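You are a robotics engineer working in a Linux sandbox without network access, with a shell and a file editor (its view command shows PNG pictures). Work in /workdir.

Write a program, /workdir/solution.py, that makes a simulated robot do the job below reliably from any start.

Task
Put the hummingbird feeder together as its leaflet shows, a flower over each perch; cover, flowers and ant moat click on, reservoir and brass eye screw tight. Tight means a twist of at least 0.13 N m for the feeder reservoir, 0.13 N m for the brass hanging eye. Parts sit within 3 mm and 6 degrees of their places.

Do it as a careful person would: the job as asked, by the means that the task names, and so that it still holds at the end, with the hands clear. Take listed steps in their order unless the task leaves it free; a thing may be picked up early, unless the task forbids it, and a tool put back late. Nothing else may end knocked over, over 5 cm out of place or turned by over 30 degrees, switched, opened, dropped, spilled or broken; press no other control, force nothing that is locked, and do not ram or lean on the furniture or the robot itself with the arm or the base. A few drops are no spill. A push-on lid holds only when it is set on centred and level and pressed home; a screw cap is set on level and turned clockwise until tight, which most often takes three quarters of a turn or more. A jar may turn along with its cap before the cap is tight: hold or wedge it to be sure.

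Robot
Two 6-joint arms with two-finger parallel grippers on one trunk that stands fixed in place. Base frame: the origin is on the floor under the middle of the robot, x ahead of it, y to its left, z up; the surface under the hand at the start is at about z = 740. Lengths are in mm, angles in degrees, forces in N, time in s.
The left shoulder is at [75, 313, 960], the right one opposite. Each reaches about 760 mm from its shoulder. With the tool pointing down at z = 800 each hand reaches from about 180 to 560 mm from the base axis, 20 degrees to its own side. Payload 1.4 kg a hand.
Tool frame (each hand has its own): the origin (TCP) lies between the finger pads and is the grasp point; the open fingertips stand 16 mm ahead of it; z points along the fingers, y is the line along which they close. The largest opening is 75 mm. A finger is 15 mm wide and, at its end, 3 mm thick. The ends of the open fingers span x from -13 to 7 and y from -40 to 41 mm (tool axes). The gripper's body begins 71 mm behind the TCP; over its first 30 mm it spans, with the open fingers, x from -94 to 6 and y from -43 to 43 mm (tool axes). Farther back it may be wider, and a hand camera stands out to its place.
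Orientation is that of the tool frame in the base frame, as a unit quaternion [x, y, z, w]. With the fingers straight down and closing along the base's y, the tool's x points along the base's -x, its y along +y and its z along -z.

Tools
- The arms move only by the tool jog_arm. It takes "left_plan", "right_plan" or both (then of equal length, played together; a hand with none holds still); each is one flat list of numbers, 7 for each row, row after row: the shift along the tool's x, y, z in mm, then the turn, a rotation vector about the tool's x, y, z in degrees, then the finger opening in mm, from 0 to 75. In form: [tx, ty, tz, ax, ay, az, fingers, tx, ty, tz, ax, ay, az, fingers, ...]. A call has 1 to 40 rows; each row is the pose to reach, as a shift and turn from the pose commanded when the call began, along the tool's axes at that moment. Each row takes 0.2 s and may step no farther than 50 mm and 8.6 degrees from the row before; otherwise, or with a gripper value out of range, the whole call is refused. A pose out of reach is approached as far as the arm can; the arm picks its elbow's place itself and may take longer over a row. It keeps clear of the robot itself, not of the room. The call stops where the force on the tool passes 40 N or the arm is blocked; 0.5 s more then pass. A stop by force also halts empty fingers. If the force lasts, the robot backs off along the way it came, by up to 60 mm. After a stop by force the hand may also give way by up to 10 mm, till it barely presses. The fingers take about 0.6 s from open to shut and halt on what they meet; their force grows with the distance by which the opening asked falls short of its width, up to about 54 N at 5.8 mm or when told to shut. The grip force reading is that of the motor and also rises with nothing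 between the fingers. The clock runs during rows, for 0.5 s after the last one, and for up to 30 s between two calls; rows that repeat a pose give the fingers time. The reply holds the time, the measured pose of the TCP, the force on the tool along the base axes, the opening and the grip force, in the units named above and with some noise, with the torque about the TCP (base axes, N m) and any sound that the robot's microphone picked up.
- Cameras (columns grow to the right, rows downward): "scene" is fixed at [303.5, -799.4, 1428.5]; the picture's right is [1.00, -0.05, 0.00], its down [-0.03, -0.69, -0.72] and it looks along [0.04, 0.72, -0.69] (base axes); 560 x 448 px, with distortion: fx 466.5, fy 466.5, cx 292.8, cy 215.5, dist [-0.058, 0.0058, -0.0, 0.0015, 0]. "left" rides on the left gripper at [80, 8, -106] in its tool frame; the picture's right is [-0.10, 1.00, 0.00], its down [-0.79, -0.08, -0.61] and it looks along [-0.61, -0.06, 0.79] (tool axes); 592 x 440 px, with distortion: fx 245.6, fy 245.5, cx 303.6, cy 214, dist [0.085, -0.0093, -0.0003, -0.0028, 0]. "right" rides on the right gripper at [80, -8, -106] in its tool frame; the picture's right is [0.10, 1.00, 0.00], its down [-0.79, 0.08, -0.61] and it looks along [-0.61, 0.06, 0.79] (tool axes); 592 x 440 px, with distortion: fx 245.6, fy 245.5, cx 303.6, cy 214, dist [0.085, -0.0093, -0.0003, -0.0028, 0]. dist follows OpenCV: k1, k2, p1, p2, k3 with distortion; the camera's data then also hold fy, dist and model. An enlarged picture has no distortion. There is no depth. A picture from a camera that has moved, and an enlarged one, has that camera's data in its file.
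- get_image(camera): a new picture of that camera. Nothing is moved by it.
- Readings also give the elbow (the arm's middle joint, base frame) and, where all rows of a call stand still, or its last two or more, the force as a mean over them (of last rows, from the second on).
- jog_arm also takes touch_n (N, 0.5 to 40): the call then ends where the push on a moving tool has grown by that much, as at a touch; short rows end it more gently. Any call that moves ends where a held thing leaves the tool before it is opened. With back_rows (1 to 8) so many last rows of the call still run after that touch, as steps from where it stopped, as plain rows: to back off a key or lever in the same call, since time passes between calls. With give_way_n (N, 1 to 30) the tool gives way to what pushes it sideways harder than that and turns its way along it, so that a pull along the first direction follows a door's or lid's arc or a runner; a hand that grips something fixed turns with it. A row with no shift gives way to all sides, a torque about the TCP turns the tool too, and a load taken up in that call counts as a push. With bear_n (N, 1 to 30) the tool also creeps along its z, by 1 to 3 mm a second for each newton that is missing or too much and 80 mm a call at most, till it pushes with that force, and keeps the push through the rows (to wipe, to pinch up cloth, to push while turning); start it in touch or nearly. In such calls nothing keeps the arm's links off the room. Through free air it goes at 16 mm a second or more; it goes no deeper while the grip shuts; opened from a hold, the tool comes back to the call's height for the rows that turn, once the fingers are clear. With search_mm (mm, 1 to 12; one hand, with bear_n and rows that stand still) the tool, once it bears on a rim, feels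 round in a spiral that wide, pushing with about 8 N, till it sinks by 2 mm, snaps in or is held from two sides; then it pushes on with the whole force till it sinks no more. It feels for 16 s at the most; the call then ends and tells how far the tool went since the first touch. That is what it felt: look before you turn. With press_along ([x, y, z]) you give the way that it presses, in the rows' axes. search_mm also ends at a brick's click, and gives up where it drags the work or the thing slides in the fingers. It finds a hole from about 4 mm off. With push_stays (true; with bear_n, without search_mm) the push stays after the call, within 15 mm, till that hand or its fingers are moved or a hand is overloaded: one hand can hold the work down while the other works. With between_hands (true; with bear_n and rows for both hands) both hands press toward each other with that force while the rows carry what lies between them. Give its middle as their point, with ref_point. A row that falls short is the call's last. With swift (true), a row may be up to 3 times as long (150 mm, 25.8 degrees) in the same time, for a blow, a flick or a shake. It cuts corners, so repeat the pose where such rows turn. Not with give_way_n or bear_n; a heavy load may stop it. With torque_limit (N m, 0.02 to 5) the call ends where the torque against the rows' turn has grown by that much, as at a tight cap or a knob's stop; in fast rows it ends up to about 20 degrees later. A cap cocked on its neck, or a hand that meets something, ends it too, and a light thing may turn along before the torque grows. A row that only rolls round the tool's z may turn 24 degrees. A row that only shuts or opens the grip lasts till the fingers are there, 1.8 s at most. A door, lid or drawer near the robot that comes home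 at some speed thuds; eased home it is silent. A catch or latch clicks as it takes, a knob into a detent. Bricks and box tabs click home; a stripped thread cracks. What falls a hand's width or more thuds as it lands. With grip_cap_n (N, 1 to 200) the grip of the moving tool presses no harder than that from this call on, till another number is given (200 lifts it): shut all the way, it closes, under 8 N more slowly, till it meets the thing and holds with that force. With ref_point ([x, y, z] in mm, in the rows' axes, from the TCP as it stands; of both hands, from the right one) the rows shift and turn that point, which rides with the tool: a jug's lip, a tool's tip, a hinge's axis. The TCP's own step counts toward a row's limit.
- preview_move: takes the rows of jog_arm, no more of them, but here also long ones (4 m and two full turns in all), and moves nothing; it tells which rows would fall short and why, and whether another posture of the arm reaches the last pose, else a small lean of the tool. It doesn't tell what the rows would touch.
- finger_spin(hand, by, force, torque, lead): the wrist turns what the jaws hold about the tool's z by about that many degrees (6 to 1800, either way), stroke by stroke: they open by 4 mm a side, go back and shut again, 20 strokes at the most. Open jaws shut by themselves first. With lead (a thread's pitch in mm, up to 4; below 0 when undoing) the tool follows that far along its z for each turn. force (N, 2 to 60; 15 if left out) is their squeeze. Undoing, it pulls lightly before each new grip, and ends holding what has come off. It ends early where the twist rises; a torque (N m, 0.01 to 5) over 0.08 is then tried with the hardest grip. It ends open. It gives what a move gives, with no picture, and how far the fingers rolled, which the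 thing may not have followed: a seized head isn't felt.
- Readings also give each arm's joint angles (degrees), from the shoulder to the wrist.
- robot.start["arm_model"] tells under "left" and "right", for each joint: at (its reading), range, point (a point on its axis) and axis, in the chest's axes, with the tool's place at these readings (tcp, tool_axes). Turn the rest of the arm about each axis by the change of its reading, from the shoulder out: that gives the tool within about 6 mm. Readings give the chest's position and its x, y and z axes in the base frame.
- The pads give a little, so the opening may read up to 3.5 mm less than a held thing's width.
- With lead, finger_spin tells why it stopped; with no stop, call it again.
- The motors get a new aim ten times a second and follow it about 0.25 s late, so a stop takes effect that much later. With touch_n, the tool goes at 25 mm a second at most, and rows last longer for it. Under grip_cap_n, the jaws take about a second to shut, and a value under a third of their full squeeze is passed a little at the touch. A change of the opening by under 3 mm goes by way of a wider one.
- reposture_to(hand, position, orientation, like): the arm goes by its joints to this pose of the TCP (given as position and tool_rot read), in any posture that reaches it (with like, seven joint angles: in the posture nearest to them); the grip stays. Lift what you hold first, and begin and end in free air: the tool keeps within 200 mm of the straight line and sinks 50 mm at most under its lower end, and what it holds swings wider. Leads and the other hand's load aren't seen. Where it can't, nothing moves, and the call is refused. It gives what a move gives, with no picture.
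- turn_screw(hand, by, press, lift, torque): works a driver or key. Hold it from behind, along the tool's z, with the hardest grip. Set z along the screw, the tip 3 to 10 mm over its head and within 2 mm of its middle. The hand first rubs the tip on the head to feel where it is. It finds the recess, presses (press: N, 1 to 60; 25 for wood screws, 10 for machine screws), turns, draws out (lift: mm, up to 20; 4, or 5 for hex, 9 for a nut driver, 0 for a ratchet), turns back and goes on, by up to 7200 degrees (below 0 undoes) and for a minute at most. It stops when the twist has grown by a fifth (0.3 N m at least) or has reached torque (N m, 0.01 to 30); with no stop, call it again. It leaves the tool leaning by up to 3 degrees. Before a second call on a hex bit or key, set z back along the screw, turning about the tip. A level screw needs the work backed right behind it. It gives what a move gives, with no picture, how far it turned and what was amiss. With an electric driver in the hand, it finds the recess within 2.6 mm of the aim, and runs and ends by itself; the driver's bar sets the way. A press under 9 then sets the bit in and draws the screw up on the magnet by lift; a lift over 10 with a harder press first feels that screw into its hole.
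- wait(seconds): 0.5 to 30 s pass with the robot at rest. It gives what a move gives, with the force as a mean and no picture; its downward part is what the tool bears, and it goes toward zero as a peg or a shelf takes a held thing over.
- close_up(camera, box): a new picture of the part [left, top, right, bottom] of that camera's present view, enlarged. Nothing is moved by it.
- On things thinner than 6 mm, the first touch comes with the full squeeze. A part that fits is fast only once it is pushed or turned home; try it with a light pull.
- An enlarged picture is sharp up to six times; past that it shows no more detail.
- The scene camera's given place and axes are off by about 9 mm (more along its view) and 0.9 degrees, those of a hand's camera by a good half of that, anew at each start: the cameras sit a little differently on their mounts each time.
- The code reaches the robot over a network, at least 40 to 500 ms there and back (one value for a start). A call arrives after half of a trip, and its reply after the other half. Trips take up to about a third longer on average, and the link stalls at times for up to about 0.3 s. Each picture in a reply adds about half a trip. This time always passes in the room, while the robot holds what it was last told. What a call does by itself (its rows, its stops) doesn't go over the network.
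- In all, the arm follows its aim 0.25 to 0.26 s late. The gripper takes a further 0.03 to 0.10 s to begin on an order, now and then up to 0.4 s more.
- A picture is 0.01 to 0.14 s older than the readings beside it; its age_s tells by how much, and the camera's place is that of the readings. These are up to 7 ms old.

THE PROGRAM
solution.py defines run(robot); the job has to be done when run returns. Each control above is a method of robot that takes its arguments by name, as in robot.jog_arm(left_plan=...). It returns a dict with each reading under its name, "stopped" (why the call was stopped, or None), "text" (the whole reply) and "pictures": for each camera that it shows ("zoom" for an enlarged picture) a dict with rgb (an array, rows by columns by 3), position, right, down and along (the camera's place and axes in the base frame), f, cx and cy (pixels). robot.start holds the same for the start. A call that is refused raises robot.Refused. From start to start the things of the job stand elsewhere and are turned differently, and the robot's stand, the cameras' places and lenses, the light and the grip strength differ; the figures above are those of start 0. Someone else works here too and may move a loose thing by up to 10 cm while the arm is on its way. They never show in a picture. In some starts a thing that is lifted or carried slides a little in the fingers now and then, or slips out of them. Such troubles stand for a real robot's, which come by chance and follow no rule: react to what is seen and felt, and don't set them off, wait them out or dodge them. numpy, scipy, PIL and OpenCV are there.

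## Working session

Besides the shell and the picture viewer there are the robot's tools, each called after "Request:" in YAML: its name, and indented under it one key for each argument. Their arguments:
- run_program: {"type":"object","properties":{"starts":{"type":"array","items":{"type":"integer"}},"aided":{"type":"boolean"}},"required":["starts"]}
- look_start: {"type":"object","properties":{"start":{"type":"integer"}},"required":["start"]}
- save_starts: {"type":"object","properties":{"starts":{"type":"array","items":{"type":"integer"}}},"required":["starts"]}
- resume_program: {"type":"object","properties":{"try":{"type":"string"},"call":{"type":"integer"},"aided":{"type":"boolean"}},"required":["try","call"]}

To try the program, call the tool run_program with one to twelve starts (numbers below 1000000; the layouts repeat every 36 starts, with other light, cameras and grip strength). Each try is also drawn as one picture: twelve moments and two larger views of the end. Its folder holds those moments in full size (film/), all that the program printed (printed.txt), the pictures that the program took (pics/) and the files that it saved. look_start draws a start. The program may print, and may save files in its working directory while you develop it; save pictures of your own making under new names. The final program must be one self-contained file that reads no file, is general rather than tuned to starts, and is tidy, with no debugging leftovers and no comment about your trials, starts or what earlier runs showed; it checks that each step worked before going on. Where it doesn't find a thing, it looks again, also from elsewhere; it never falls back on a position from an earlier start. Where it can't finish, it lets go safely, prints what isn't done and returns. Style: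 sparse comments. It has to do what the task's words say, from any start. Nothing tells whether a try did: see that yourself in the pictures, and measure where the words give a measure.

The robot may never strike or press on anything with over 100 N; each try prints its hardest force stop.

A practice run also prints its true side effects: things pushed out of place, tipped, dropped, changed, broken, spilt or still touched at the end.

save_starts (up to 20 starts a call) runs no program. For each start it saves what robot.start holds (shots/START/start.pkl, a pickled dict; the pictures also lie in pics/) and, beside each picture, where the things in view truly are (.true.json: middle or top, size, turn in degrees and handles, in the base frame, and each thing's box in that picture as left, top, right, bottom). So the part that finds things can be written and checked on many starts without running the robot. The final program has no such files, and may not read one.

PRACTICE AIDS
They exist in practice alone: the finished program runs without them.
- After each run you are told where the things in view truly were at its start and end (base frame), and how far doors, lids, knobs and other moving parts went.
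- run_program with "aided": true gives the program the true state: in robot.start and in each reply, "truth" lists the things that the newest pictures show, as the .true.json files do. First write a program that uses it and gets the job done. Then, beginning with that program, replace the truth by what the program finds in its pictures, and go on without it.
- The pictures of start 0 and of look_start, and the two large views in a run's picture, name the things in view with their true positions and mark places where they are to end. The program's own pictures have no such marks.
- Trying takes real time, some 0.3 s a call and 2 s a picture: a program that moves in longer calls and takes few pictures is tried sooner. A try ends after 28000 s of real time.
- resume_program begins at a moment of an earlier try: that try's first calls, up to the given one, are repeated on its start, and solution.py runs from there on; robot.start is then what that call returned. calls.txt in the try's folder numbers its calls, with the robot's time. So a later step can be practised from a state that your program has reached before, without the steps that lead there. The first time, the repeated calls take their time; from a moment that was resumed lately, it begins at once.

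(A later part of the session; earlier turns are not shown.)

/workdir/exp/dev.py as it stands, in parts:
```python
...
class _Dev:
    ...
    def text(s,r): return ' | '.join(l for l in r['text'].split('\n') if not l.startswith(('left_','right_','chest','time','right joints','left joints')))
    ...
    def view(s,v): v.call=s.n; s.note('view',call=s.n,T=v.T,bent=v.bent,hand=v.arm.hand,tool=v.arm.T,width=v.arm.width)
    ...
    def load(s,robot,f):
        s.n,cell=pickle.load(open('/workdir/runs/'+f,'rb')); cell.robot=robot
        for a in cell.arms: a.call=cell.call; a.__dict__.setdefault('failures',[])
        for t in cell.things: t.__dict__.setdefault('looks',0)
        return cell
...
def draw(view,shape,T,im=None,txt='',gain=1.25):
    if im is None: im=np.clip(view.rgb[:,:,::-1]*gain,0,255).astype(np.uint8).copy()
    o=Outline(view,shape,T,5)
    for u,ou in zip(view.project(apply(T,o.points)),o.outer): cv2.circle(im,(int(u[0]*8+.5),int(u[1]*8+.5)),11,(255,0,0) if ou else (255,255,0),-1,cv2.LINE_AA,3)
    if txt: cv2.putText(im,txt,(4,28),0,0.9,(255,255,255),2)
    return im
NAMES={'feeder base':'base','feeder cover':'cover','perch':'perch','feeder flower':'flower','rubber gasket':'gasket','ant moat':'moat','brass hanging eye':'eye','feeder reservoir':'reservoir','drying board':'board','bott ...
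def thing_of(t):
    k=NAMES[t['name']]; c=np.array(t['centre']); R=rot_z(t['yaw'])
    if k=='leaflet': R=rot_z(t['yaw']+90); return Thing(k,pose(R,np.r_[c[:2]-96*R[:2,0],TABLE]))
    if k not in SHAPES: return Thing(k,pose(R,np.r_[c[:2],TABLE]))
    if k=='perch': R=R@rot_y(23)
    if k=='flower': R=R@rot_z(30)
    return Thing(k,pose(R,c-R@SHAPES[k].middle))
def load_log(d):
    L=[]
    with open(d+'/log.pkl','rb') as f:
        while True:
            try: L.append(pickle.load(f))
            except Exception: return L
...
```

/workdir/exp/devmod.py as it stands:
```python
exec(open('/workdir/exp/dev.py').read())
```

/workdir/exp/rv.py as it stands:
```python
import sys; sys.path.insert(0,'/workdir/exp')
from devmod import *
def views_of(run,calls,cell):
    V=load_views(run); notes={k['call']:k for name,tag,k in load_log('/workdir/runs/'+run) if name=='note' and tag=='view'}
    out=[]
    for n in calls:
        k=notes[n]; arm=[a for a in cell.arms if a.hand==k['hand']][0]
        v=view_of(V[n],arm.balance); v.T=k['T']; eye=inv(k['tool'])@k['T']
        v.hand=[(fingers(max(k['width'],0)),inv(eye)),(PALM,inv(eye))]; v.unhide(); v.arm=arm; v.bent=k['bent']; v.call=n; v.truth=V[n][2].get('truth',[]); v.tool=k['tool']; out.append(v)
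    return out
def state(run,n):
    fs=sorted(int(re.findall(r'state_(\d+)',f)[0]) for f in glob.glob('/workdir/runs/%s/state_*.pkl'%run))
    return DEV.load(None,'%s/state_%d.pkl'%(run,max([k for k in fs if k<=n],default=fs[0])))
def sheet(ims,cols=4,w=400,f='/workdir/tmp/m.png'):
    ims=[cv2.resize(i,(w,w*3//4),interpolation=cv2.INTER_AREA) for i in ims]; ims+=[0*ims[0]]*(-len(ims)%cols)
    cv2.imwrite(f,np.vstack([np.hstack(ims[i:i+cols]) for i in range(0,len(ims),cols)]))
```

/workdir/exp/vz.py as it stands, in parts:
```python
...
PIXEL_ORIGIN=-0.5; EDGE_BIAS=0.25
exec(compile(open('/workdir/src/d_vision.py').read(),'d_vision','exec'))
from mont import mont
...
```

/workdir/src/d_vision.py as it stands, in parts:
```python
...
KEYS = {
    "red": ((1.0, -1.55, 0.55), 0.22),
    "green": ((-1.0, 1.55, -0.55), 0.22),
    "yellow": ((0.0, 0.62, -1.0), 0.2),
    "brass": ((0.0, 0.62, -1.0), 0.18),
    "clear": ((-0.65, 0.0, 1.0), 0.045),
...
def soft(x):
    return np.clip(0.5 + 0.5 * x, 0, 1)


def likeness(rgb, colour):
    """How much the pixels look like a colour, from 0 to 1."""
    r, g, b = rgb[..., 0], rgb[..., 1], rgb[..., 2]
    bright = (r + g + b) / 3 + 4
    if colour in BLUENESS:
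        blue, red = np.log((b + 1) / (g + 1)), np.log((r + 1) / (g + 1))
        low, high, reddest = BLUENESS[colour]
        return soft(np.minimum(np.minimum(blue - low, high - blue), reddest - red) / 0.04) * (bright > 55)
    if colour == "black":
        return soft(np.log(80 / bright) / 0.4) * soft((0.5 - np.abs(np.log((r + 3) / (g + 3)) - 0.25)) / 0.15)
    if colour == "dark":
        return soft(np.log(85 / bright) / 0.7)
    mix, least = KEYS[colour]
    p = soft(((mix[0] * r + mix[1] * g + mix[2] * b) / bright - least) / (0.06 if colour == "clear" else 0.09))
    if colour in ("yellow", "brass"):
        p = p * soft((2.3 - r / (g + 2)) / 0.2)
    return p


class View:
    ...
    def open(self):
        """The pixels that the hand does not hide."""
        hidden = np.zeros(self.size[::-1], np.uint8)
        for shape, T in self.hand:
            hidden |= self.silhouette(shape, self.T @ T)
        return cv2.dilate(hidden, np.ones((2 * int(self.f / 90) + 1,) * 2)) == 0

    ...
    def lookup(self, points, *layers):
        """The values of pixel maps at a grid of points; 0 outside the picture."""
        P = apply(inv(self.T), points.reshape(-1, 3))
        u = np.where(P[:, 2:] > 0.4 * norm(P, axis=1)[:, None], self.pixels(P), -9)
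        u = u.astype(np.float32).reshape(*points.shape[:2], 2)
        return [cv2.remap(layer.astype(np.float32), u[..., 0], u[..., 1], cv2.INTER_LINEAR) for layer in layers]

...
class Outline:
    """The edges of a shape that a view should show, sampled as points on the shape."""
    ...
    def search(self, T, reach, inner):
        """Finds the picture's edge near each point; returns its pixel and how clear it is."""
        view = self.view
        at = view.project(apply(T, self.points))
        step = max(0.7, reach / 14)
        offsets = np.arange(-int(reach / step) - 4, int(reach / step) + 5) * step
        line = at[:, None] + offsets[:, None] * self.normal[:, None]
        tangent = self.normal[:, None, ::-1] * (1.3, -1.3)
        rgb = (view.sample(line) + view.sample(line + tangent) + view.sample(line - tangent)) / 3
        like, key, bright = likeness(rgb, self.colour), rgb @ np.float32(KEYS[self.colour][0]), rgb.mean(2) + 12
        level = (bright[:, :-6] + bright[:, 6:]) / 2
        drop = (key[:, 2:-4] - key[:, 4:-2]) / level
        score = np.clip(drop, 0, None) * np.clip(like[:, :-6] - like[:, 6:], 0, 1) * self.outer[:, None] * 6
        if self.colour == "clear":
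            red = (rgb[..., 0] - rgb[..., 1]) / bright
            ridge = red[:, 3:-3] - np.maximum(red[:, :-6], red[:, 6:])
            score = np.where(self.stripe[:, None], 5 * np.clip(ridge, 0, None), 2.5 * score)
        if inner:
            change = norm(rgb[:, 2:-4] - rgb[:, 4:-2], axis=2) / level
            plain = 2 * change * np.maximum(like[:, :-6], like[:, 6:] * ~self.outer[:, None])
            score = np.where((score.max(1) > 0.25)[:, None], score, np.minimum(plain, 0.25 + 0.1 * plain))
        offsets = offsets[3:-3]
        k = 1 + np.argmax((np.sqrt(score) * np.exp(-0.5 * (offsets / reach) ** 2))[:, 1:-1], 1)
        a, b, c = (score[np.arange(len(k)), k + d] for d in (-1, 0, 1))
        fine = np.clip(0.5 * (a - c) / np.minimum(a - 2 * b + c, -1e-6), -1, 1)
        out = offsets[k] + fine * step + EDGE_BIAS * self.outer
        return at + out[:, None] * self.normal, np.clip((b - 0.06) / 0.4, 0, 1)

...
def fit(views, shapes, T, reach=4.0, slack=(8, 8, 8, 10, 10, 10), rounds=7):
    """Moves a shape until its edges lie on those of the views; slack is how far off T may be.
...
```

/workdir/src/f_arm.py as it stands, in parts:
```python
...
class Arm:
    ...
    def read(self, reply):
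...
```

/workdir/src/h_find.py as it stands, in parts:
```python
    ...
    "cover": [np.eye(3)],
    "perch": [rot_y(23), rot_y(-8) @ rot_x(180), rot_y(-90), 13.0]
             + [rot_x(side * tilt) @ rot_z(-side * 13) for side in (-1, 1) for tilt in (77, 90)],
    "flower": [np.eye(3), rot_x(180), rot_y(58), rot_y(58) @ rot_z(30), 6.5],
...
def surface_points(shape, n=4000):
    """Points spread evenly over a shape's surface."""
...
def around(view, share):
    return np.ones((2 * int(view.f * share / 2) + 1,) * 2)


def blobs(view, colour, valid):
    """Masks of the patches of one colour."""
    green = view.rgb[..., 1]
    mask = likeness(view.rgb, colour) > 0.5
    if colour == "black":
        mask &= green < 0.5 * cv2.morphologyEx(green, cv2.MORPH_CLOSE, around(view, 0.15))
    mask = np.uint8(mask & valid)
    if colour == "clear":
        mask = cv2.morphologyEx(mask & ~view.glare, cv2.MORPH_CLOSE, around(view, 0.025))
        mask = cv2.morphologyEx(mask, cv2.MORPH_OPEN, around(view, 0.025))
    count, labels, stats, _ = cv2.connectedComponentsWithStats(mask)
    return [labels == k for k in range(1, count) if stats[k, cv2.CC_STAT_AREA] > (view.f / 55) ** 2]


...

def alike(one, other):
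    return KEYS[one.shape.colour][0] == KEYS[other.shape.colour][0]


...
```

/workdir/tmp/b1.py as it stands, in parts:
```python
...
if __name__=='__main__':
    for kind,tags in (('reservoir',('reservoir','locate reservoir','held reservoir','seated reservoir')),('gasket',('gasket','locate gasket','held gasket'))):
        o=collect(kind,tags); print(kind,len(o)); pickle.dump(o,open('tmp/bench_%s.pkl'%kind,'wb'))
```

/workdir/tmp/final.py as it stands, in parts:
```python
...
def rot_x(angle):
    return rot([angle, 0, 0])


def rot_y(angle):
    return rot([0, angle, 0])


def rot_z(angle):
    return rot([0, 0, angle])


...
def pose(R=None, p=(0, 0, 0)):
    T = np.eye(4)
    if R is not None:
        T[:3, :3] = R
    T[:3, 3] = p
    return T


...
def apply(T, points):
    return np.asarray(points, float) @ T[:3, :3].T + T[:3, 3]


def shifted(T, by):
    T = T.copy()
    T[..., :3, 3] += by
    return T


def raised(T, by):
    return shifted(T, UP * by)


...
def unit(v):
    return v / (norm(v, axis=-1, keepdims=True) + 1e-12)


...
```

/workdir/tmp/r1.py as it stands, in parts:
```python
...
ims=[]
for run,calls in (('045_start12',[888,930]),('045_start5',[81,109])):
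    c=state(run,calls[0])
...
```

```bash
cd /workdir; cat > tmp/e1.py <<'E'
import sys; sys.path.insert(0,'/workdir/exp'); from ed import *
sub('src/d_vision.py','''        if self.colour == "clear":
            red = (rgb[..., 0] - rgb[..., 1]) / bright
            ridge = red[:, 3:-3] - np.maximum(red[:, :-6], red[:, 6:])
            score = np.where(self.stripe[:, None], 5 * np.clip(ridge, 0, None), 2.5 * score)
        if inner:
            change = norm(rgb[:, 2:-4] - rgb[:, 4:-2], axis=2) / level
            plain''','''        change = norm(rgb[:, 2:-4] - rgb[:, 4:-2], axis=2) / level
        if self.colour == "clear":
            red = (rgb[..., 0] - rgb[..., 1]) / bright
            ridge = red[:, 3:-3] - np.maximum(red[:, :-6], red[:, 6:])
            score = np.where(self.stripe[:, None], 9 * np.clip(ridge, 0, None), 2.5 * score + 5 * change)
            score = score / (1 + score)
        elif inner:
            plain''')
sub('src/h_find.py','''def alike(one''','''def best_edges(view, shape, T, reach):
    """The pose, shifted along the table from T, at which a shape's edges best lie on those of the view."""
    outline, per_mm = Outline(view, shape, T, 4), view.f / norm(T[:3, 3] - view.T[:3, 3])
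    if len(outline.points) < 20:
        return T
    smooth = cv2.GaussianBlur(np.log(view.rgb + 12), (0, 0), 0.4 * per_mm)
    slopes = [np.abs(cv2.Scharr(smooth, -1, *order)).sum(2) * np.sign(cv2.Scharr(smooth, -1, *order).sum(2))
              for order in ((1, 0), (0, 1))]
    steps = np.array(list(itertools.product(*[np.arange(-reach, reach + 1, 1.25)] * 2, [0])))
    du, dv = view.lookup(apply(T, outline.points) + steps[:, None], *[slope * view.open * per_mm / 32 for slope in slopes])
    nu, nv = outline.normal.T
    across = np.clip(np.abs(du * nu + dv * nv) - 2 * np.abs(du * nv - dv * nu), 0, None)
    return shifted(T, steps[np.argmax(across / (across + 0.05) @ outline.worth)])


def alike(one''')
E
python3 tmp/e1.py
cat > tmp/b2.py <<'E'
exec(open('/workdir/exp/rv.py').read())
kind=sys.argv[1]; O=pickle.load(open('tmp/bench_%s.pkl'%kind,'rb')); S=SHAPES[kind]; rng=np.random.default_rng(0); ims=[]
for run,n,tag,old,v,T in O:
    if tag not in (kind,'locate '+kind): continue
    res=[]; t0=time.time()
    for k in range(2):
        T0=shifted(T,np.r_[rng.uniform(-12,12,2),0]); T1=best_edges(v,S,T0,30)
        f=fit([v],S,T1,2.5,(5,5,2,1.5,1.5,8)); res.append(f)
    print(run[2:],n,tag[:3],'old %.2f new %.2f %.2f'%(old,res[0].score,res[1].score),'shown %.2f'%res[0].shown,gap(T,res[0].T)[:3].round(),'diff %.1f'%norm(gap(res[0].T,res[1].T)[:3]),'%.1fs'%(time.time()-t0))
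    ims.append((res[0].score,draw(v,S,res[0].T,txt='%s %d %.2f'%(run[2:],n,res[0].score))))
ims.sort(key=lambda e:e[0]); sheet([i for _,i in ims[:15]],5,350)
E
python3 tmp/b2.py reservoir
```

```text
2_start12 80 loc old 0.83 new 0.92 0.92 shown 0.45 [-0. -0.  3.] diff 0.1 1.0s
3_start11 339 loc old 0.06 new 0.94 0.94 shown 0.77 [-1. -5. -1.] diff 0.0 1.0s
3_start12 80 loc old 0.80 new 0.91 0.91 shown 0.45 [ 0. -0.  3.] diff 0.0 0.6s
3_start16 611 loc old 0.84 new 0.85 0.85 shown 1.00 [ 5.  2. -0.] diff 0.0 1.2s
3_start16 614 res old 0.81 new 0.84 0.84 shown 1.00 [5. 4. 0.] diff 0.0 1.8s
3_start16 617 res old 0.78 new 0.81 0.82 shown 1.00 [8. 5. 1.] diff 0.0 1.2s
5_start11 259 loc old 0.05 new 0.93 0.93 shown 0.77 [-1. -4.  1.] diff 0.0 0.7s
5_start11 281 loc old 0.00 new 0.00 0.71 shown 0.00 [4. 4. 0.] diff 5.1 0.2s
5_start11 388 loc old 0.13 new 0.88 0.88 shown 0.70 [-2. -2. -1.] diff 0.2 0.8s
5_start12 80 loc old 0.81 new 0.91 0.93 shown 0.41 [ 0. -1.  3.] diff 0.0 0.5s
5_start12 888 loc old 0.06 new 0.87 0.87 shown 1.00 [ 3. -1.  0.] diff 0.2 0.9s
5_start12 930 loc old 0.08 new 0.83 0.83 shown 1.00 [ 0. -4. -1.] diff 0.0 1.0s
5_start16 628 loc old 0.79 new 0.84 0.84 shown 1.00 [6. 2. 1.] diff 0.0 1.0s
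5_start16 631 res old 0.19 new 0.85 0.85 shown 1.00 [6. 4. 1.] diff 0.0 1.6s
5_start16 632 loc old 0.80 new 0.82 0.82 shown 1.00 [6. 4. 1.] diff 0.0 0.6s
5_start16 635 res old 0.80 new 0.82 0.83 shown 1.00 [7. 5. 1.] diff 0.0 1.0s
5_start17 981 loc old 0.61 new 0.74 0.74 shown 1.00 [ 5. -7.  0.] diff 0.0 0.7s
5_start17 984 res old 0.55 new 0.78 0.76 shown 1.00 [ 3. -3.  1.] diff 0.0 0.7s
5_start17 985 loc old 0.58 new 0.77 0.76 shown 1.00 [ 3. -3.  1.] diff 0.0 0.6s
5_start17 987 res old 0.52 new 0.70 0.73 shown 1.00 [ 3. -4.  1.] diff 1.0 0.9s
5_start17 988 loc old 0.57 new 0.76 0.75 shown 1.00 [ 3. -5.  1.] diff 0.1 0.7s
5_start2 810 loc old 0.33 new 0.84 0.83 shown 1.00 [11. -2.  0.] diff 0.0 0.7s
5_start2 813 res old 0.59 new 0.78 0.78 shown 1.00 [10. -3. -1.] diff 0.0 1.3s
5_start2 814 loc old 0.58 new 0.83 0.83 shown 1.00 [10. -3. -1.] diff 0.0 0.7s
5_start2 816 res old 0.59 new 0.79 0.80 shown 1.00 [ 9. -2. -1.] diff 0.0 1.2s
5_start2 817 loc old 0.59 new 0.82 0.82 shown 1.00 [ 9. -1. -1.] diff 0.3 0.8s
5_start5 78 loc old 0.40 new 0.70 0.69 shown 1.00 [-6. -0.  1.] diff 0.1 0.8s
5_start5 81 res old 0.56 new 0.81 0.82 shown 1.00 [-6. -2.  1.] diff 0.0 1.1s
5_start5 82 loc old 0.33 new 0.82 0.82 shown 1.00 [-6. -2.  1.] diff 0.0 0.8s
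5_start5 85 res old 0.19 new 0.76 0.76 shown 1.00 [-8. -2. -1.] diff 0.0 1.6s
5_start5 86 loc old 0.38 new 0.78 0.79 shown 1.00 [-8. -2. -0.] diff 0.0 0.8s
5_start5 89 res old 0.54 new 0.80 0.80 shown 1.00 [-7.  0.  1.] diff 0.0 1.3s
5_start5 90 loc old 0.30 new 0.81 0.81 shown 1.00 [-7.  0.  1.] diff 0.0 0.7s
5_start5 93 res old 0.11 new 0.78 0.78 shown 1.00 [-7. -3.  1.] diff 0.0 1.1s
5_start5 94 loc old 0.34 new 0.81 0.81 shown 1.00 [-7. -3.  1.] diff 0.0 0.9s
5_start5 109 loc old 0.08 new 0.67 0.67 shown 1.00 [-9. -2.  0.] diff 0.0 0.8s
5_start5 151 loc old 0.39 new 0.74 0.74 shown 1.00 [-6. -1.  2.] diff 0.0 0.8s
5_start5 154 res old 0.53 new 0.81 0.80 shown 1.00 [-5. -1.  1.] diff 0.0 1.4s
5_start5 155 loc old 0.24 new 0.81 0.81 shown 1.00 [-6. -1.  1.] diff 0.0 0.7s
5_start5 158 res old 0.20 new 0.78 0.78 shown 1.00 [-6. -0. -0.] diff 0.0 1.6s
5_start5 159 loc old 0.42 new 0.80 0.81 shown 1.00 [-6. -0.  0.] diff 0.0 0.7s
5_start5 162 res old 0.51 new 0.79 0.79 shown 1.00 [-6. -3.  1.] diff 0.0 1.0s
5_start5 163 loc old 0.23 new 0.79 0.79 shown 1.00 [-6. -3.  2.] diff 0.0 0.6s
5_start5 167 res old 0.04 new 0.80 0.80 shown 1.00 [-6. -1. -0.] diff 0.0 1.1s
5_start5 168 loc old 0.39 new 0.80 0.80 shown 1.00 [-7. -1.  0.] diff 0.0 0.7s
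5_start5 171 res old 0.57 new 0.78 0.78 shown 1.00 [-6. -2.  1.] diff 0.0 1.1s
5_start5 172 loc old 0.37 new 0.79 0.79 shown 1.00 [-6. -2.  1.] diff 0.0 0.7s
5_start5 186 loc old 0.40 new 0.68 0.68 shown 1.00 [-9. -2.  1.] diff 0.0 0.6s
5_start5 189 res old 0.53 new 0.79 0.79 shown 1.00 [-7. -2.  1.] diff 0.0 1.3s
5_start5 190 loc old 0.26 new 0.80 0.80 shown 1.00 [-7. -2.  1.] diff 0.0 0.7s
5_start5 193 res old 0.18 new 0.77 0.77 shown 1.00 [-7. -2.  0.] diff 0.0 1.7s
5_start5 194 loc old 0.46 new 0.77 0.77 shown 1.00 [-7. -2.  0.] diff 0.0 0.7s
5_start5 197 res old 0.53 new 0.77 0.77 shown 1.00 [-8. -2.  1.] diff 0.0 1.0s
5_start5 198 loc old 0.45 new 0.77 0.76 shown 1.00 [-8. -1.  2.] diff 0.0 0.8s
5_start5 200 res old 0.54 new 0.80 0.80 shown 1.00 [-7. -2.  0.] diff 0.0 1.2s
5_start5 201 loc old 0.24 new 0.80 0.80 shown 1.00 [-7. -2.  0.] diff 0.0 0.6s
5_start5 205 res old 0.05 new 0.80 0.80 shown 1.00 [-6. -2.  2.] diff 0.0 1.3s
5_start5 206 loc old 0.24 new 0.80 0.80 shown 1.00 [-6. -2.  2.] diff 0.1 0.7s
5_start6 662 loc old 0.74 new 0.85 0.85 shown 1.00 [6. 5. 1.] diff 0.0 0.7s
5_start6 665 res old 0.71 new 0.79 0.79 shown 1.00 [6. 7. 0.] diff 0.0 1.3s
5_start6 669 res old 0.71 new 0.78 0.78 shown 1.00 [8. 6. 1.] diff 0.0 0.9s
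```

View /workdir/tmp/m.png

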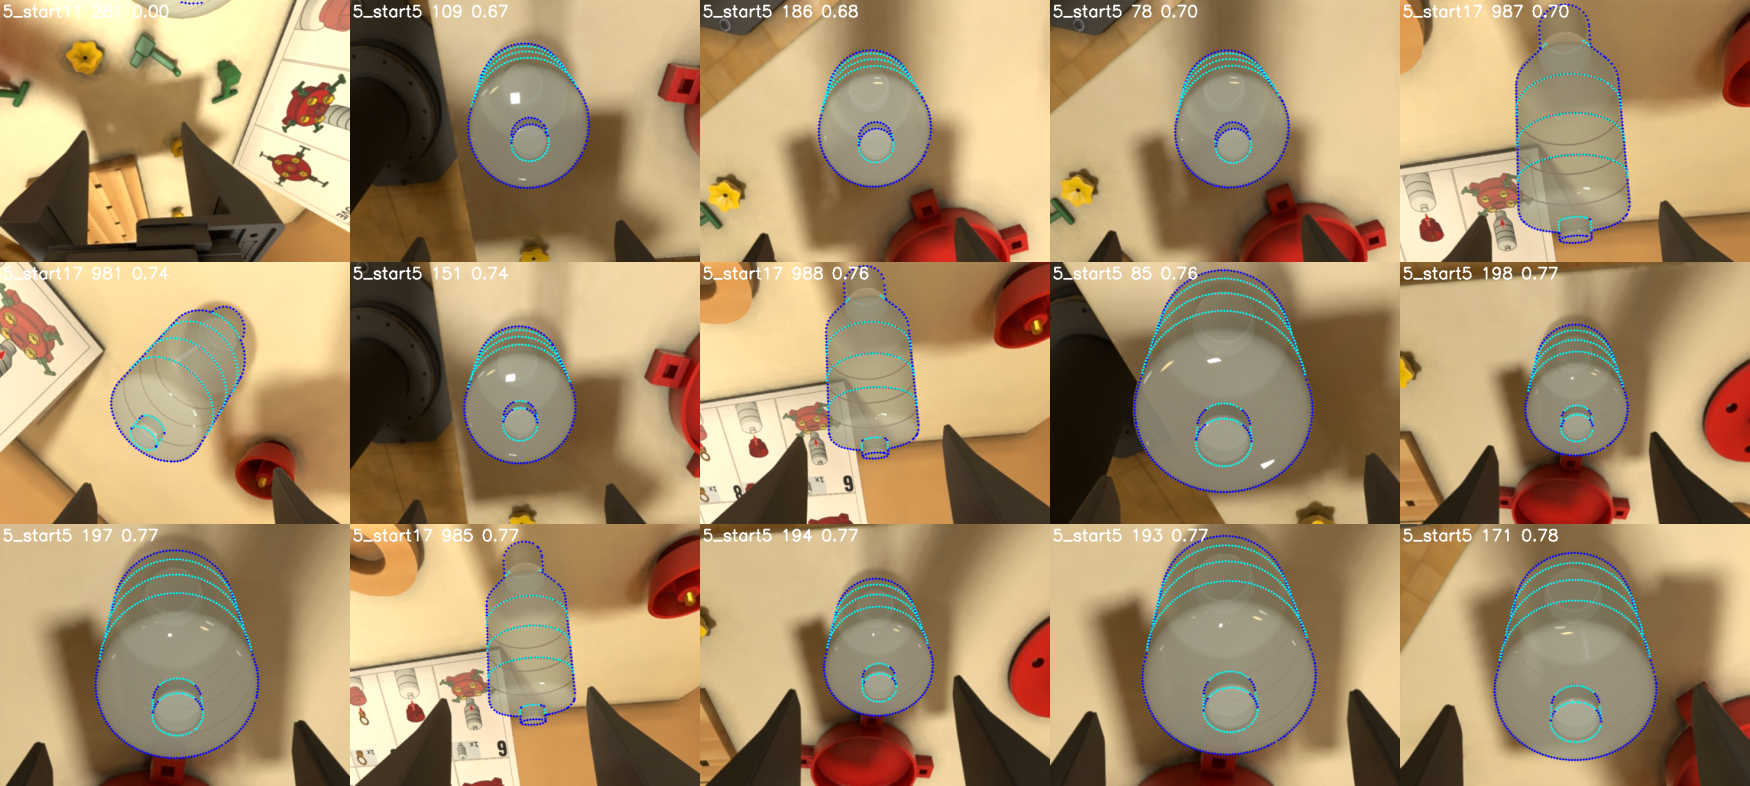

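```bash
cd /workdir; python3 tmp/b2.py gasket | awk '{print $1,$2,$3,$5,$7,$8,$11,$12,$13,$14,$15,$16}'; cp tmp/m.png tmp/g.png; cat > tmp/b3.py <<'E'
exec(open('/workdir/exp/rv.py').read())
O=pickle.load(open('tmp/bench_gasket.pkl','rb')); S=SHAPES['reservoir']; out=[]
for run,n,tag,old,v,T in O[::2]:
    T0=raised(T,-40); T0=pose(p=np.r_[T[:2,3],TABLE]); v2=v
    f=fit([v],S,best_edges(v,S,T0,30),2.5,(5,5,2,1.5,1.5,8)); out.append((round(f.score,2),round(f.shown,2)))
print(out)
ims=[]
for run,n in (('045_start16',383),('045_start5',679),('045_start6',414)):
    c=state(run,n); v=views_of(run,[n],c)[0]; ims+=[np.clip(v.rgb[:,:,::-1],0,255).astype(np.uint8), np.uint8(255*likeness(v.rgb,'yellow'))[...,None].repeat(3,2)]
ims+=[cv2.imread('tmp/g.png')[:262,i*350:i*350+350] for i in range(4)]
sheet(ims,4,420)
E
python3 tmp/b3.py
```

```text
3_start16 582 loc 0.93 0.93 0.94 [7. 5. 1.] diff 0.0 0.5s
3_start16 585 gas 0.96 0.96 0.96 [6. 5. 2.] diff 0.0 0.5s
3_start16 588 gas 0.98 0.97 0.97 [7. 6. 1.] diff 0.0 0.7s
5_start12 757 loc 0.47 0.91 0.91 [-0. 2. 1.] diff 0.0 0.3s
5_start12 760 gas 0.43 0.94 0.94 [-1. 1. 1.] diff 0.0 0.4s
5_start12 761 loc 0.95 0.94 0.94 [-1. 1. 1.] diff 0.0 0.3s
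5_start12 765 gas 0.29 0.34 0.30 [ 1. -0. -0.] diff 0.8
5_start12 766 loc 0.32 0.92 0.92 [-1. 0. 1.] diff 0.0 0.3s
5_start12 810 loc 0.00 0.00 0.00 [-9. 5. 0.] diff 13.6 0.0s
5_start12 852 loc 0.94 0.93 0.93 [-1. -1. -0.] diff 0.0 0.3s
5_start12 855 gas 0.96 0.96 0.96 [ 0. -1. 1.] diff 0.0
5_start12 858 gas 0.97 0.96 0.96 [-0. -0. 1.] diff 0.0 0.4s
5_start16 592 loc 0.96 0.96 0.96 [7. 4. 1.] diff 0.0 0.4s
5_start16 595 gas 0.98 0.98 0.98 [6. 3. 2.] diff 0.0 0.4s
5_start16 598 gas 0.98 0.97 0.97 [7. 5. 2.] diff 0.0 0.5s
5_start17 947 loc 0.94 0.94 0.94 [ 2. -5. 0.] diff 0.0
5_start17 951 gas 0.98 0.97 0.97 [ 2. -3. 0.] diff 0.0
5_start17 955 gas 0.96 0.95 0.95 [ 1. -4. 1.] diff 0.0
5_start2 776 loc 0.91 0.91 0.91 [9. 1. 1.] diff 0.0 0.4s
5_start2 779 gas 0.93 0.93 0.93 [ 7. -0. 1.] diff 0.0
5_start2 783 gas 0.90 0.90 0.90 [9. 1. 1.] diff 0.0 0.6s
5_start6 629 loc 0.95 0.95 0.95 [7. 6. 1.] diff 0.0 0.3s
5_start6 632 gas 0.98 0.98 0.98 [7. 7. 1.] diff 0.0 0.3s
5_start6 635 gas 0.96 0.97 0.96 [8. 7. 1.] diff 0.0 0.4s
[(np.float64(0.05), np.float64(0.59)), (np.float64(0.05), np.float64(0.5)), (np.float64(0.2), np.float64(0.76)), (np.float64(0.05), np.float64(0.55)), (np.float64(0.06), np.float64(0.44)), (0.0, 0.0), (np.float64(0.08), np.float64(0.59)), (np.float64(0.1), np.float64(0.55)), (np.float64(0.06), np.float64(0.43)), (np.float64(0.1), np.float64(0.46)), (np.float64(0.27), np.float64(0.8)), (np.float64(0.05), np.float64(0.56)), (np.float64(0.11), np.float64(0.62)), (np.float64(0.06), np.float64(0.49)), (np.float64(0.08), np.float64(0.41)), (np.float64(0.21), np.float64(0.74)), (np.float64(0.03), np.float64(0.56)), (np.float64(0.06), np.float64(0.54))]
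```

View /workdir/tmp/m.png

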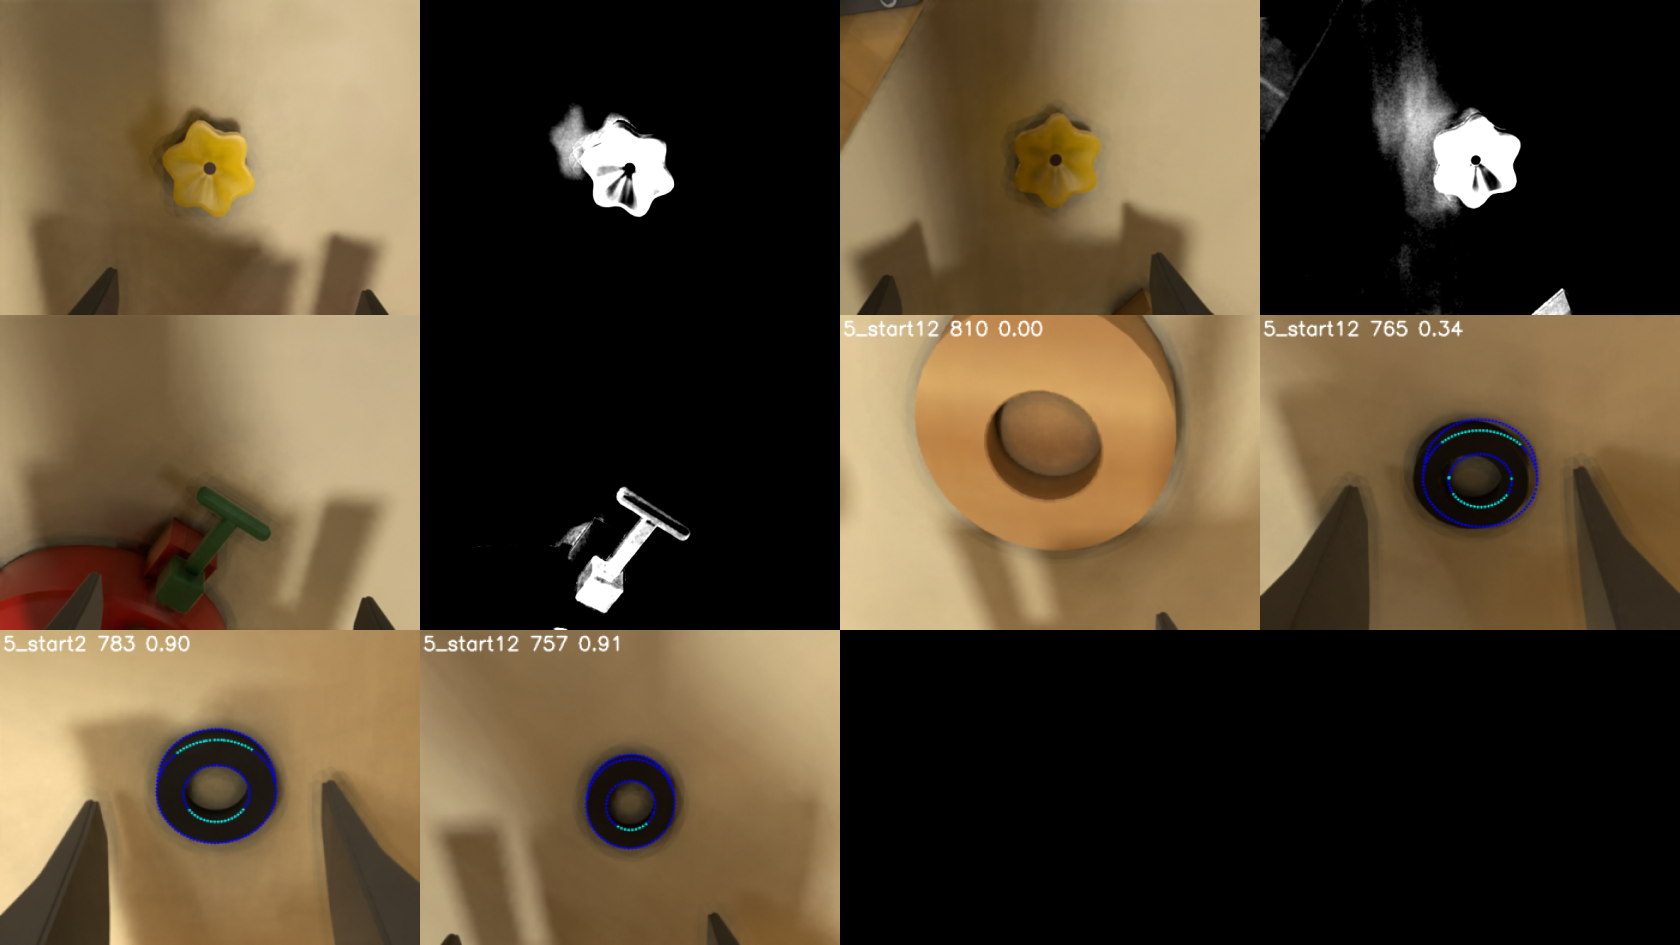

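```bash
cd /workdir; cat > tmp/e2.py <<'E'
import sys; sys.path.insert(0,'/workdir/exp'); from ed import *
sub('src/d_vision.py','''def likeness(rgb, colour):''','''def strength(rgb, colour):
    return rgb @ np.float32(KEYS[colour][0]) / (rgb.mean(-1) + 4)


def likeness(rgb, colour):''')
sub('src/d_vision.py','soft(np.log(80 / bright) / 0.4) *','soft(np.log(72 / bright) / 1.2) *')
sub('src/d_vision.py','''    mix, least = KEYS[colour]
    p = soft(((mix[0] * r + mix[1] * g + mix[2] * b) / bright - least) / (0.06 if colour == "clear" else 0.09))
    if colour in ("yellow", "brass"):
        p = p * soft((2.3 - r / (g + 2)) / 0.2)
''','''    p = soft((strength(rgb, colour) - KEYS[colour][1]) / (0.06 if colour == "clear" else 0.09))
    if colour in ("yellow", "brass"):
        p = p * soft((2.3 - r / (g + 2)) / 0.2) * soft((r / (g + 2) - 0.85) / 0.1)
''')
sub('src/h_find.py','''    mask = np.uint8(mask & valid)
''','''    if colour in ("yellow", "brass"):
        purity = cv2.blur(strength(view.rgb, colour), (3, 3))
        mask &= purity > 0.5 * cv2.dilate(purity, around(view, 0.15))
    mask = np.uint8(mask & valid)
''')
sub('src/h_find.py','''    "perch": [rot_y(23), rot_y(-8) @ rot_x(180), rot_y(-90), 13.0]
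             + [rot_x(side * tilt) @ rot_z(-side * 13) for side in (-1, 1) for tilt in (77, 90)],''','''    "perch": [rot_y(23), rot_y(-8) @ rot_x(180), rot_y(-90), rot_x(90) @ rot_z(12), rot_x(-90) @ rot_z(-12), 13.0],''')
E
python3 tmp/e2.py
cat > tmp/b4.py <<'E'
exec(open('/workdir/exp/rv.py').read())
ims=[]
for run,n in (('045_start16',383),('045_start5',679),('045_start6',414)):
    c=state(run,n); v=views_of(run,[n],c)[0]; m=sum(blobs(v,'yellow',v.open),np.zeros(v.open.shape)); ims+=[np.uint8(255*m)[...,None].repeat(3,2)]
sheet(ims,4,300)
O=pickle.load(open('tmp/bench_reservoir.pkl','rb')); S=SHAPES['reservoir']
for run,n,tag,old,v,T in O:
    if tag=='seated reservoir':
        cv=[thing_of(t) for t in v.truth if t['name']=='feeder cover']
        if not cv: continue
        T0=pose(p=np.r_[cv[0].T[:2,3],TABLE+41.2]); there=norm((T-T0)[:2,3])<10
        f=fit([v],S,best_edges(v,S,T0,12),2.5,(3,3,3,2,2,1)); print(run[2:],n,'present' if there else 'absent','old %.2f new %.2f shown %.2f'%(old,f.score,f.shown))
    if tag=='held reservoir':
        f=fit([v],S,best_edges(v,S,T,12),2.5,(3,3,3,2,4,1)); print(run[2:],n,'held','old %.2f new %.2f shown %.2f'%(old,f.score,f.shown),gap(T,f.T).round())
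# stable rests
for kind in ('perch','flower','moat','eye'):
    S=SHAPES[kind]; P=surface_points(S); 
    V=S.V; A,B,C=V[S.F].transpose(1,0,2); vol=np.sum(A*np.cross(B,C),1); com=((A+B+C)/4*vol[:,None]).sum(0)/vol.sum()
    H=ConvexHull(S.shell); eq=H.equations; rng=np.random.default_rng(0); res=collections.Counter()
    for d in unit(rng.normal(size=(300,3))):
        for i in range(600):
            h=(S.shell-com)@d; w=np.exp((h-h.max())/0.05); g=w@(S.shell-com)/w.sum(); d=unit(d-0.002*(g-(g@d)*d)*(1-i/620))
        res[tuple((np.round(-d/0.1)*0.1).round(1)) if kind=='perch' else round(float(np.degrees(np.arccos(-d[2])))/4)*4]+=1
    print(kind,com.round(1),[(np.array(k).tolist(),n) for k,n in res.most_common(8)])
E
python3 tmp/b4.py; python3 tmp/b2.py gasket | awk '{printf "%s ", $7}'
```

```text
3_start16 623 held old 0.71 new 0.82 shown 0.89 [ 4.  4.  1. -1.  2.  0.]
3_start16 626 held old 0.78 new 0.80 shown 0.89 [7. 4. 0. 0. 1. 0.]
5_start0 432 absent old 0.01 new 0.17 shown 1.00
5_start0 575 absent old 0.03 new 0.28 shown 1.00
5_start0 626 absent old 0.01 new 0.24 shown 1.00
5_start0 673 absent old 0.03 new 0.27 shown 1.00
5_start10 208 absent old 0.03 new 0.22 shown 1.00
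5_start10 271 absent old 0.01 new 0.21 shown 1.00
5_start10 346 absent old 0.01 new 0.18 shown 1.00
5_start10 420 absent old 0.00 new 0.16 shown 1.00
5_start11 325 absent old 0.01 new 0.28 shown 1.00
5_start11 432 absent old 0.01 new 0.26 shown 1.00
5_start11 574 absent old 0.01 new 0.30 shown 1.00
5_start11 674 absent old 0.02 new 0.30 shown 1.00
5_start12 805 absent old 0.02 new 0.25 shown 1.00
5_start12 849 absent old 0.02 new 0.25 shown 1.00
5_start12 927 absent old 0.02 new 0.30 shown 1.00
5_start16 422 absent old 0.02 new 0.26 shown 1.00
5_start16 644 held old 0.77 new 0.82 shown 0.89 [ 4.  4.  2. -1.  1. -0.]
5_start16 647 held old 0.74 new 0.80 shown 0.89 [ 8.  3. -0. -0.  0. -0.]
5_start16 675 held old 0.80 new 0.80 shown 0.89 [ 8.  1.  1. -1. -1. -0.]
5_start16 702 held old 0.78 new 0.80 shown 0.89 [ 8.  1. -0. -1. -1. -0.]
5_start16 729 held old 0.78 new 0.80 shown 0.89 [ 8.  0. -0. -1. -1. -0.]
5_start17 471 absent old 0.01 new 0.18 shown 1.00
5_start17 541 absent old 0.01 new 0.23 shown 1.00
5_start17 997 held old 0.53 new 0.53 shown 0.91 [ 4. -4.  2. -0.  0.  0.]
5_start17 1000 held old 0.52 new 0.85 shown 0.89 [ 2. -4.  0. -1.  2.  0.]
5_start17 1059 present old 0.60 new 0.75 shown 1.00
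5_start2 292 absent old 0.02 new 0.25 shown 1.00
5_start2 823 held old 0.60 new 0.76 shown 0.88 [ 8. -2. -1.  0.  2.  0.]
5_start2 826 held old 0.61 new 0.73 shown 0.88 [ 9. -4. -1.  0.  1.  0.]
5_start3 304 absent old 0.02 new 0.28 shown 0.98
5_start3 422 absent old 0.02 new 0.18 shown 1.00
5_start3 504 absent old 0.02 new 0.21 shown 1.00
5_start3 566 absent old 0.02 new 0.21 shown 1.00
5_start5 102 held old 0.12 new 0.73 shown 0.97 [-8.  1.  1.  1.  0. -0.]
5_start5 179 held old 0.30 new 0.75 shown 0.89 [-8. -1.  2.  1.  2. -0.]
5_start5 676 absent old 0.05 new 0.29 shown 1.00
5_start5 718 absent old 0.05 new 0.22 shown 1.00
5_start6 452 absent old 0.05 new 0.35 shown 1.00
5_start6 675 held old 0.80 new 0.82 shown 0.86 [ 6.  7.  1.  2. -1. -0.]
5_start6 678 held old 0.79 new 0.83 shown 0.88 [ 5.  3. -0.  0.  1. -0.]
5_start7 314 absent old 0.09 new 0.23 shown 1.00
5_start7 435 absent old 0.05 new 0.35 shown 1.00
5_start7 511 absent old 0.03 new 0.35 shown 1.00
5_start7 587 absent old 0.05 new 0.34 shown 1.00
perch [ 8.6 -0.   4.6] [([-0.2, -0.0, -1.0], 92), ([0.2, -1.0, 0.2], 42), ([0.2, 1.0, 0.2], 39), ([-0.4, 0.0, 0.9], 37), ([0.2, -1.0, 0.0], 35), ([0.2, 1.0, 0.0], 31), ([1.0, 0.0, 0.0], 24)]
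flower [ 0.  -0.  13.5] [(60, 128), (180, 86), (64, 82), (0, 4)]
moat [ 0.   0.  15.9] [(60, 194), (160, 67), (0, 39)]
eye [-0.  -0.  11.8] [(104, 214), (100, 33), (0, 28), (92, 10), (96, 9), (88, 4), (80, 1), (84, 1)]
0.94 0.96 0.97 0.88 0.93 0.93 0.94 0.91 0.00 0.93 0.96 0.96 0.93 0.97 0.96 0.94 0.98 0.95 0.90 0.92 0.90 0.94 0.97 0.96 
```

```bash
cd /workdir; cat > tmp/s1.py <<'E'
exec(open('/workdir/exp/rv.py').read())
for run,n in (('045_start11',534),('045_start3',264),('045_start3',382),('045_start16',839),('045_start2',1110)):
    L=[x for x in load_log('/workdir/runs/'+run) if x[0]!='note']
    name,k,r=L[n-1]; h='left' if 'left_plan' in k or k.get('hand')=='left' else 'right'
    print(run,n,name,h,DEV.text(r)[:330]); print('   pos',np.round(r[h+'_position']),np.round(r[h+'_joint angles']), 'other',np.round(r[('left' if h=='right' else 'right')+'_position']))
E
python3 tmp/s1.py; grep -B3 'TROUBLE the .* arm' runs/045_start{11,3,16}/say.txt | grep -v TROUB | cut -c16-200; grep -B4 'TROUBLE the base' runs/045_start1[27]/say.txt | cut -c16-160
```

```text
045_start11 534 jog_arm right right hand out of reach, approached as far as the arm can: row 5 (row 5: the arm would meet the robot's body; short by 4.0 mm and 6.0 degrees)
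   pos [ 252. -226.  822.] [ 40.   4.   0. 142.  36. 100. -61.] other [278. 480. 992.]
045_start3 264 jog_arm left left hand out of reach, approached as far as the arm can: row 5 (row 5: the arm would meet the robot's body; short by 15.0 mm and 2.0 degrees)
   pos [ 242. -237.  820.] [ 72.  43.   0.  98. -15.  88. -12.] other [ 292. -477.  996.]
045_start3 382 jog_arm right right hand out of reach, approached as far as the arm can: row 3 (row 3: the arm would meet the robot's body; short by 26.0 mm and 0.0 degrees)
   pos [ 230. -268.  840.] [ 39.  -6.   0. 149.  39. 106. -55.] other [279. 490. 994.]
045_start16 839 reposture_to left 
   pos [338.  91. 908.] [ 58.  21.   0. 108.  45. 129. -32.] other [ 272. -474.  989.]
045_start2 1110 jog_arm right right hand out of reach, approached as far as the arm can: row 1 (row 1: the arm can't take that pose from this posture; short by 0.0 mm and 3.0 degrees)
   pos [317.  -7. 970.] [ 50.  23.   0.  78.  71.  80. -59.] other [270. 468. 989.]
1/say.txt-[533 720s 177c] plan perch [ 253. -240.  747.] tilt 23 cost 2.7 right lean -10 w 14 open 36 tool 13 > 10 
1/say.txt-[533 720s 177c] route right spare 9.0 ends -6.0 stops 1
1/say.txt-[533 720s 177c] refused [ 32.29   3.68 140.02  33.81  90.2  -45.81] [ 41.54   4.15 142.58  36.42 102.22 -64.58]

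/say.txt-[261 340s 67c] plan perch [ 234. -304.  758.] tilt 91 cost 40.1 left lean 40 w 14 open 36 tool 52 > 22 VIA [238. 159.]
/say.txt-[262 350s 67c] route left spare 19.6 ends -12.6 stops 1
/say.txt-[262 350s 67c] refused [-34.88   9.89  91.86  77.7   91.19 -34.41] [ 72.59  44.2   97.78 -16.5   88.36 -12.13]

/say.txt-[380 539s 139c] plan perch [ 231. -306.  751.] tilt 88 cost 38.1 right lean -70 w 14 open 36 tool 19 > 52 VIA [ 425. -126.]
/say.txt-[380 539s 139c] route right spare 4.2 ends -10.7 stops 2
/say.txt-[381 552s 139c] refused [ 38.79 -17.32 137.6   59.83 105.64 -54.21] [ 39.13  -1.39 152.2   30.33 106.43 -55.01]

6/say.txt-[837 980s 165c] fit seated moat score 0.97 shown 0.97 [ 0.92  0.92  0.12 -0.44  0.2  -0.14]
6/say.txt-[837 980s 166c]   shows moat 0.98 0.94
6/say.txt-[837 980s 166c] route left spare 2.2 ends -1.4 stops 2
2/say.txt-[154 171s 39c] fit held cover score 0.95 shown 0.84 [ 0.09  0.08 -0.21 -0.04  0.19 -0.03]
2/say.txt-[155 171s 39c] fit base score 0.47 shown 0.25 [-1.23 -1.03  0.04 -0.14  0.07 -0.7 ]
2/say.txt-[156 171s 40c]   guess base [  9.    -8.55   0.     0.04  -0.01 -15.  ] [np.float64(0.47), np.float64(0.4)]
2/say.txt-[156 171s 40c] fit locate base score 0.47 shown 0.17 [ 3.58 -4.12  1.32  0.74 -0.07 -9.08]
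2/say.txt:[156 171s 40c] TROUBLE the base is not where it was locate:135 < sight:86 < enter:102 < fit_part:138 < step:344 < assemble:369

7/say.txt-[1014 1205s 270c] stroke reservoir 139 of [140] False [-1.8 -1.8  2.4] [0.07 0.08 0.04]
7/say.txt-[1016 1206s 270c] fit base score 0.33 shown 0.12 [ 2.1   4.35 -1.44  0.21 -0.44  1.67]
7/say.txt-[1017 1206s 272c]   guess base [  2.7    8.55   0.     0.01   0.   -21.5 ] [np.float64(0.46), np.float64(0.59)]
7/say.txt-[1017 1206s 272c] fit locate base score 0.59 shown 0.16 [  6.17   1.64   1.22  -0.52  -0.27 -26.12]
7/say.txt:[1017 1206s 272c] TROUBLE the base is not where it was locate:135 < sight:86 < tighten:307 < fit_part:154 < step:344 < assemble:369
```

```bash
cd /workdir; for s in 2 6 17; do echo == $s; sed -n '/===== reservoir/,$p' runs/045_start$s/say.txt | grep -E 'stroke|HEARD|=====|pressed|cover turn|TROUB' | sed -E 's/ [0-9]+s [0-9]+c\]//; s/(True|False) \[.*/\1/; s/stroke (reservoir|eye)/s/' | cut -c1-60 | tr '\n' ';' | cut -c1-2600; echo; done
```

```text
== 2
[807 ===== reservoir;[838 HEARD pop;[840 HEARD snap;[840 s 104 of [105] False;[851 s 216 of [217] False;[863 s 209 of [210] False;[875 s 146 of [147.] False;[886 s 69 of [129] True;[888 s 1 of [130] True;[893 cover turn -0.6;[900 cover turn -0.8;[902 cover turn -1.1;[904 cover turn -0.8;[908 cover turn -1.0;[910 ===== moat;[981 HEARD snap;[987 ===== eye;[1027 HEARD pop;[1027 s 69 of [70] False;[1038 HEARD snap;[1038 pressed cover [ 1.24  1.42  3.2  -0.3  -0.25  0.28] [-;[1055 s 210 of [210] False;[1069 s 174 of [175] False;[1080 HEARD pop;[1084 s 174 of [175] False;[1097 HEARD snap;[1097 pressed cover [ 0.09  1.52  2.83  0.07 -0.06 -0.08] [1;[1110 TROUBLE the right arm fell short steer:135 < rest:212 ;[1164 s 167 of [168] False;[1178 s 174 of [175] False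;[1191 s 34 of [35.] False;[1202 HEARD pop;[1203 s 101 of [129] True;[1205 s 3 of [50] True;[1212 HEARD snap;[1219 pressed cover [-1.68 -0.26  1.74 -0.29  0.02  0.19] [-;[1232 cover turn -7.5;

== 6
[659 ===== reservoir;[696 s 209 of [210] False;[709 s 209 of [210] False;[720 s 216 of [217] False;[730 s 41 of [42.] False;[741 s 69 of [129] True;[743 s 1 of [130] True;[747 cover turn 0.3;[749 ===== moat;[781 HEARD snap;[787 ===== eye;[824 s 104 of [105] False;[836 s 83 of [84] False;[851 s 188 of [189] False;[864 s 174 of [175] False;[878 s 188 of [189] False;[893 s 174 of [175] False;[905 s 90 of [91.] False;[915 HEARD pop;[916 s 89 of [90] False;[930 HEARD snap;[930 pressed cover [ 0.98  1.45  2.55 -0.07 -0.24  0.16] [-1;[945 HEARD pop;[946 s 7 of [129] True;[948 s 1 of [130] True;[961 HEARD snap;[961 pressed cover [-0.07  0.97  2.33 -0.31  0.21  0.17] [1.;[975 cover turn -0.9;

== 17
[978 ===== reservoir;[1014 s 139 of [140] False;[1017 TROUBLE the base is not where it was locate:135 < sigh;[1071 s 209 of [210] False;[1082 s 216 of [217] False;[1092 s 104 of [105.] False;[1105 s 91 of [129] True;[1107 s 3 of [130] True;[1111 cover turn 0.0;[1113 ===== moat;[1170 HEARD snap;[1176 ===== eye;[1213 s 84 of [84] False;[1224 s 104 of [105] False;[1238 s 174 of [175] False;[1252 s 174 of [175] False;[1265 s 188 of [189] False;[1279 s 174 of [175] False;[1292 s 104 of [105.] False;[1301 HEARD pop;[1303 s 77 of [78] False;[1314 HEARD snap;[1314 pressed cover [-1.02 -0.63  1.1   0.53 -0.02 -0.17] [-;[1328 s 21 of [129] True;[1330 s 2 of [130] True;[1344 cover turn 0.2;
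```

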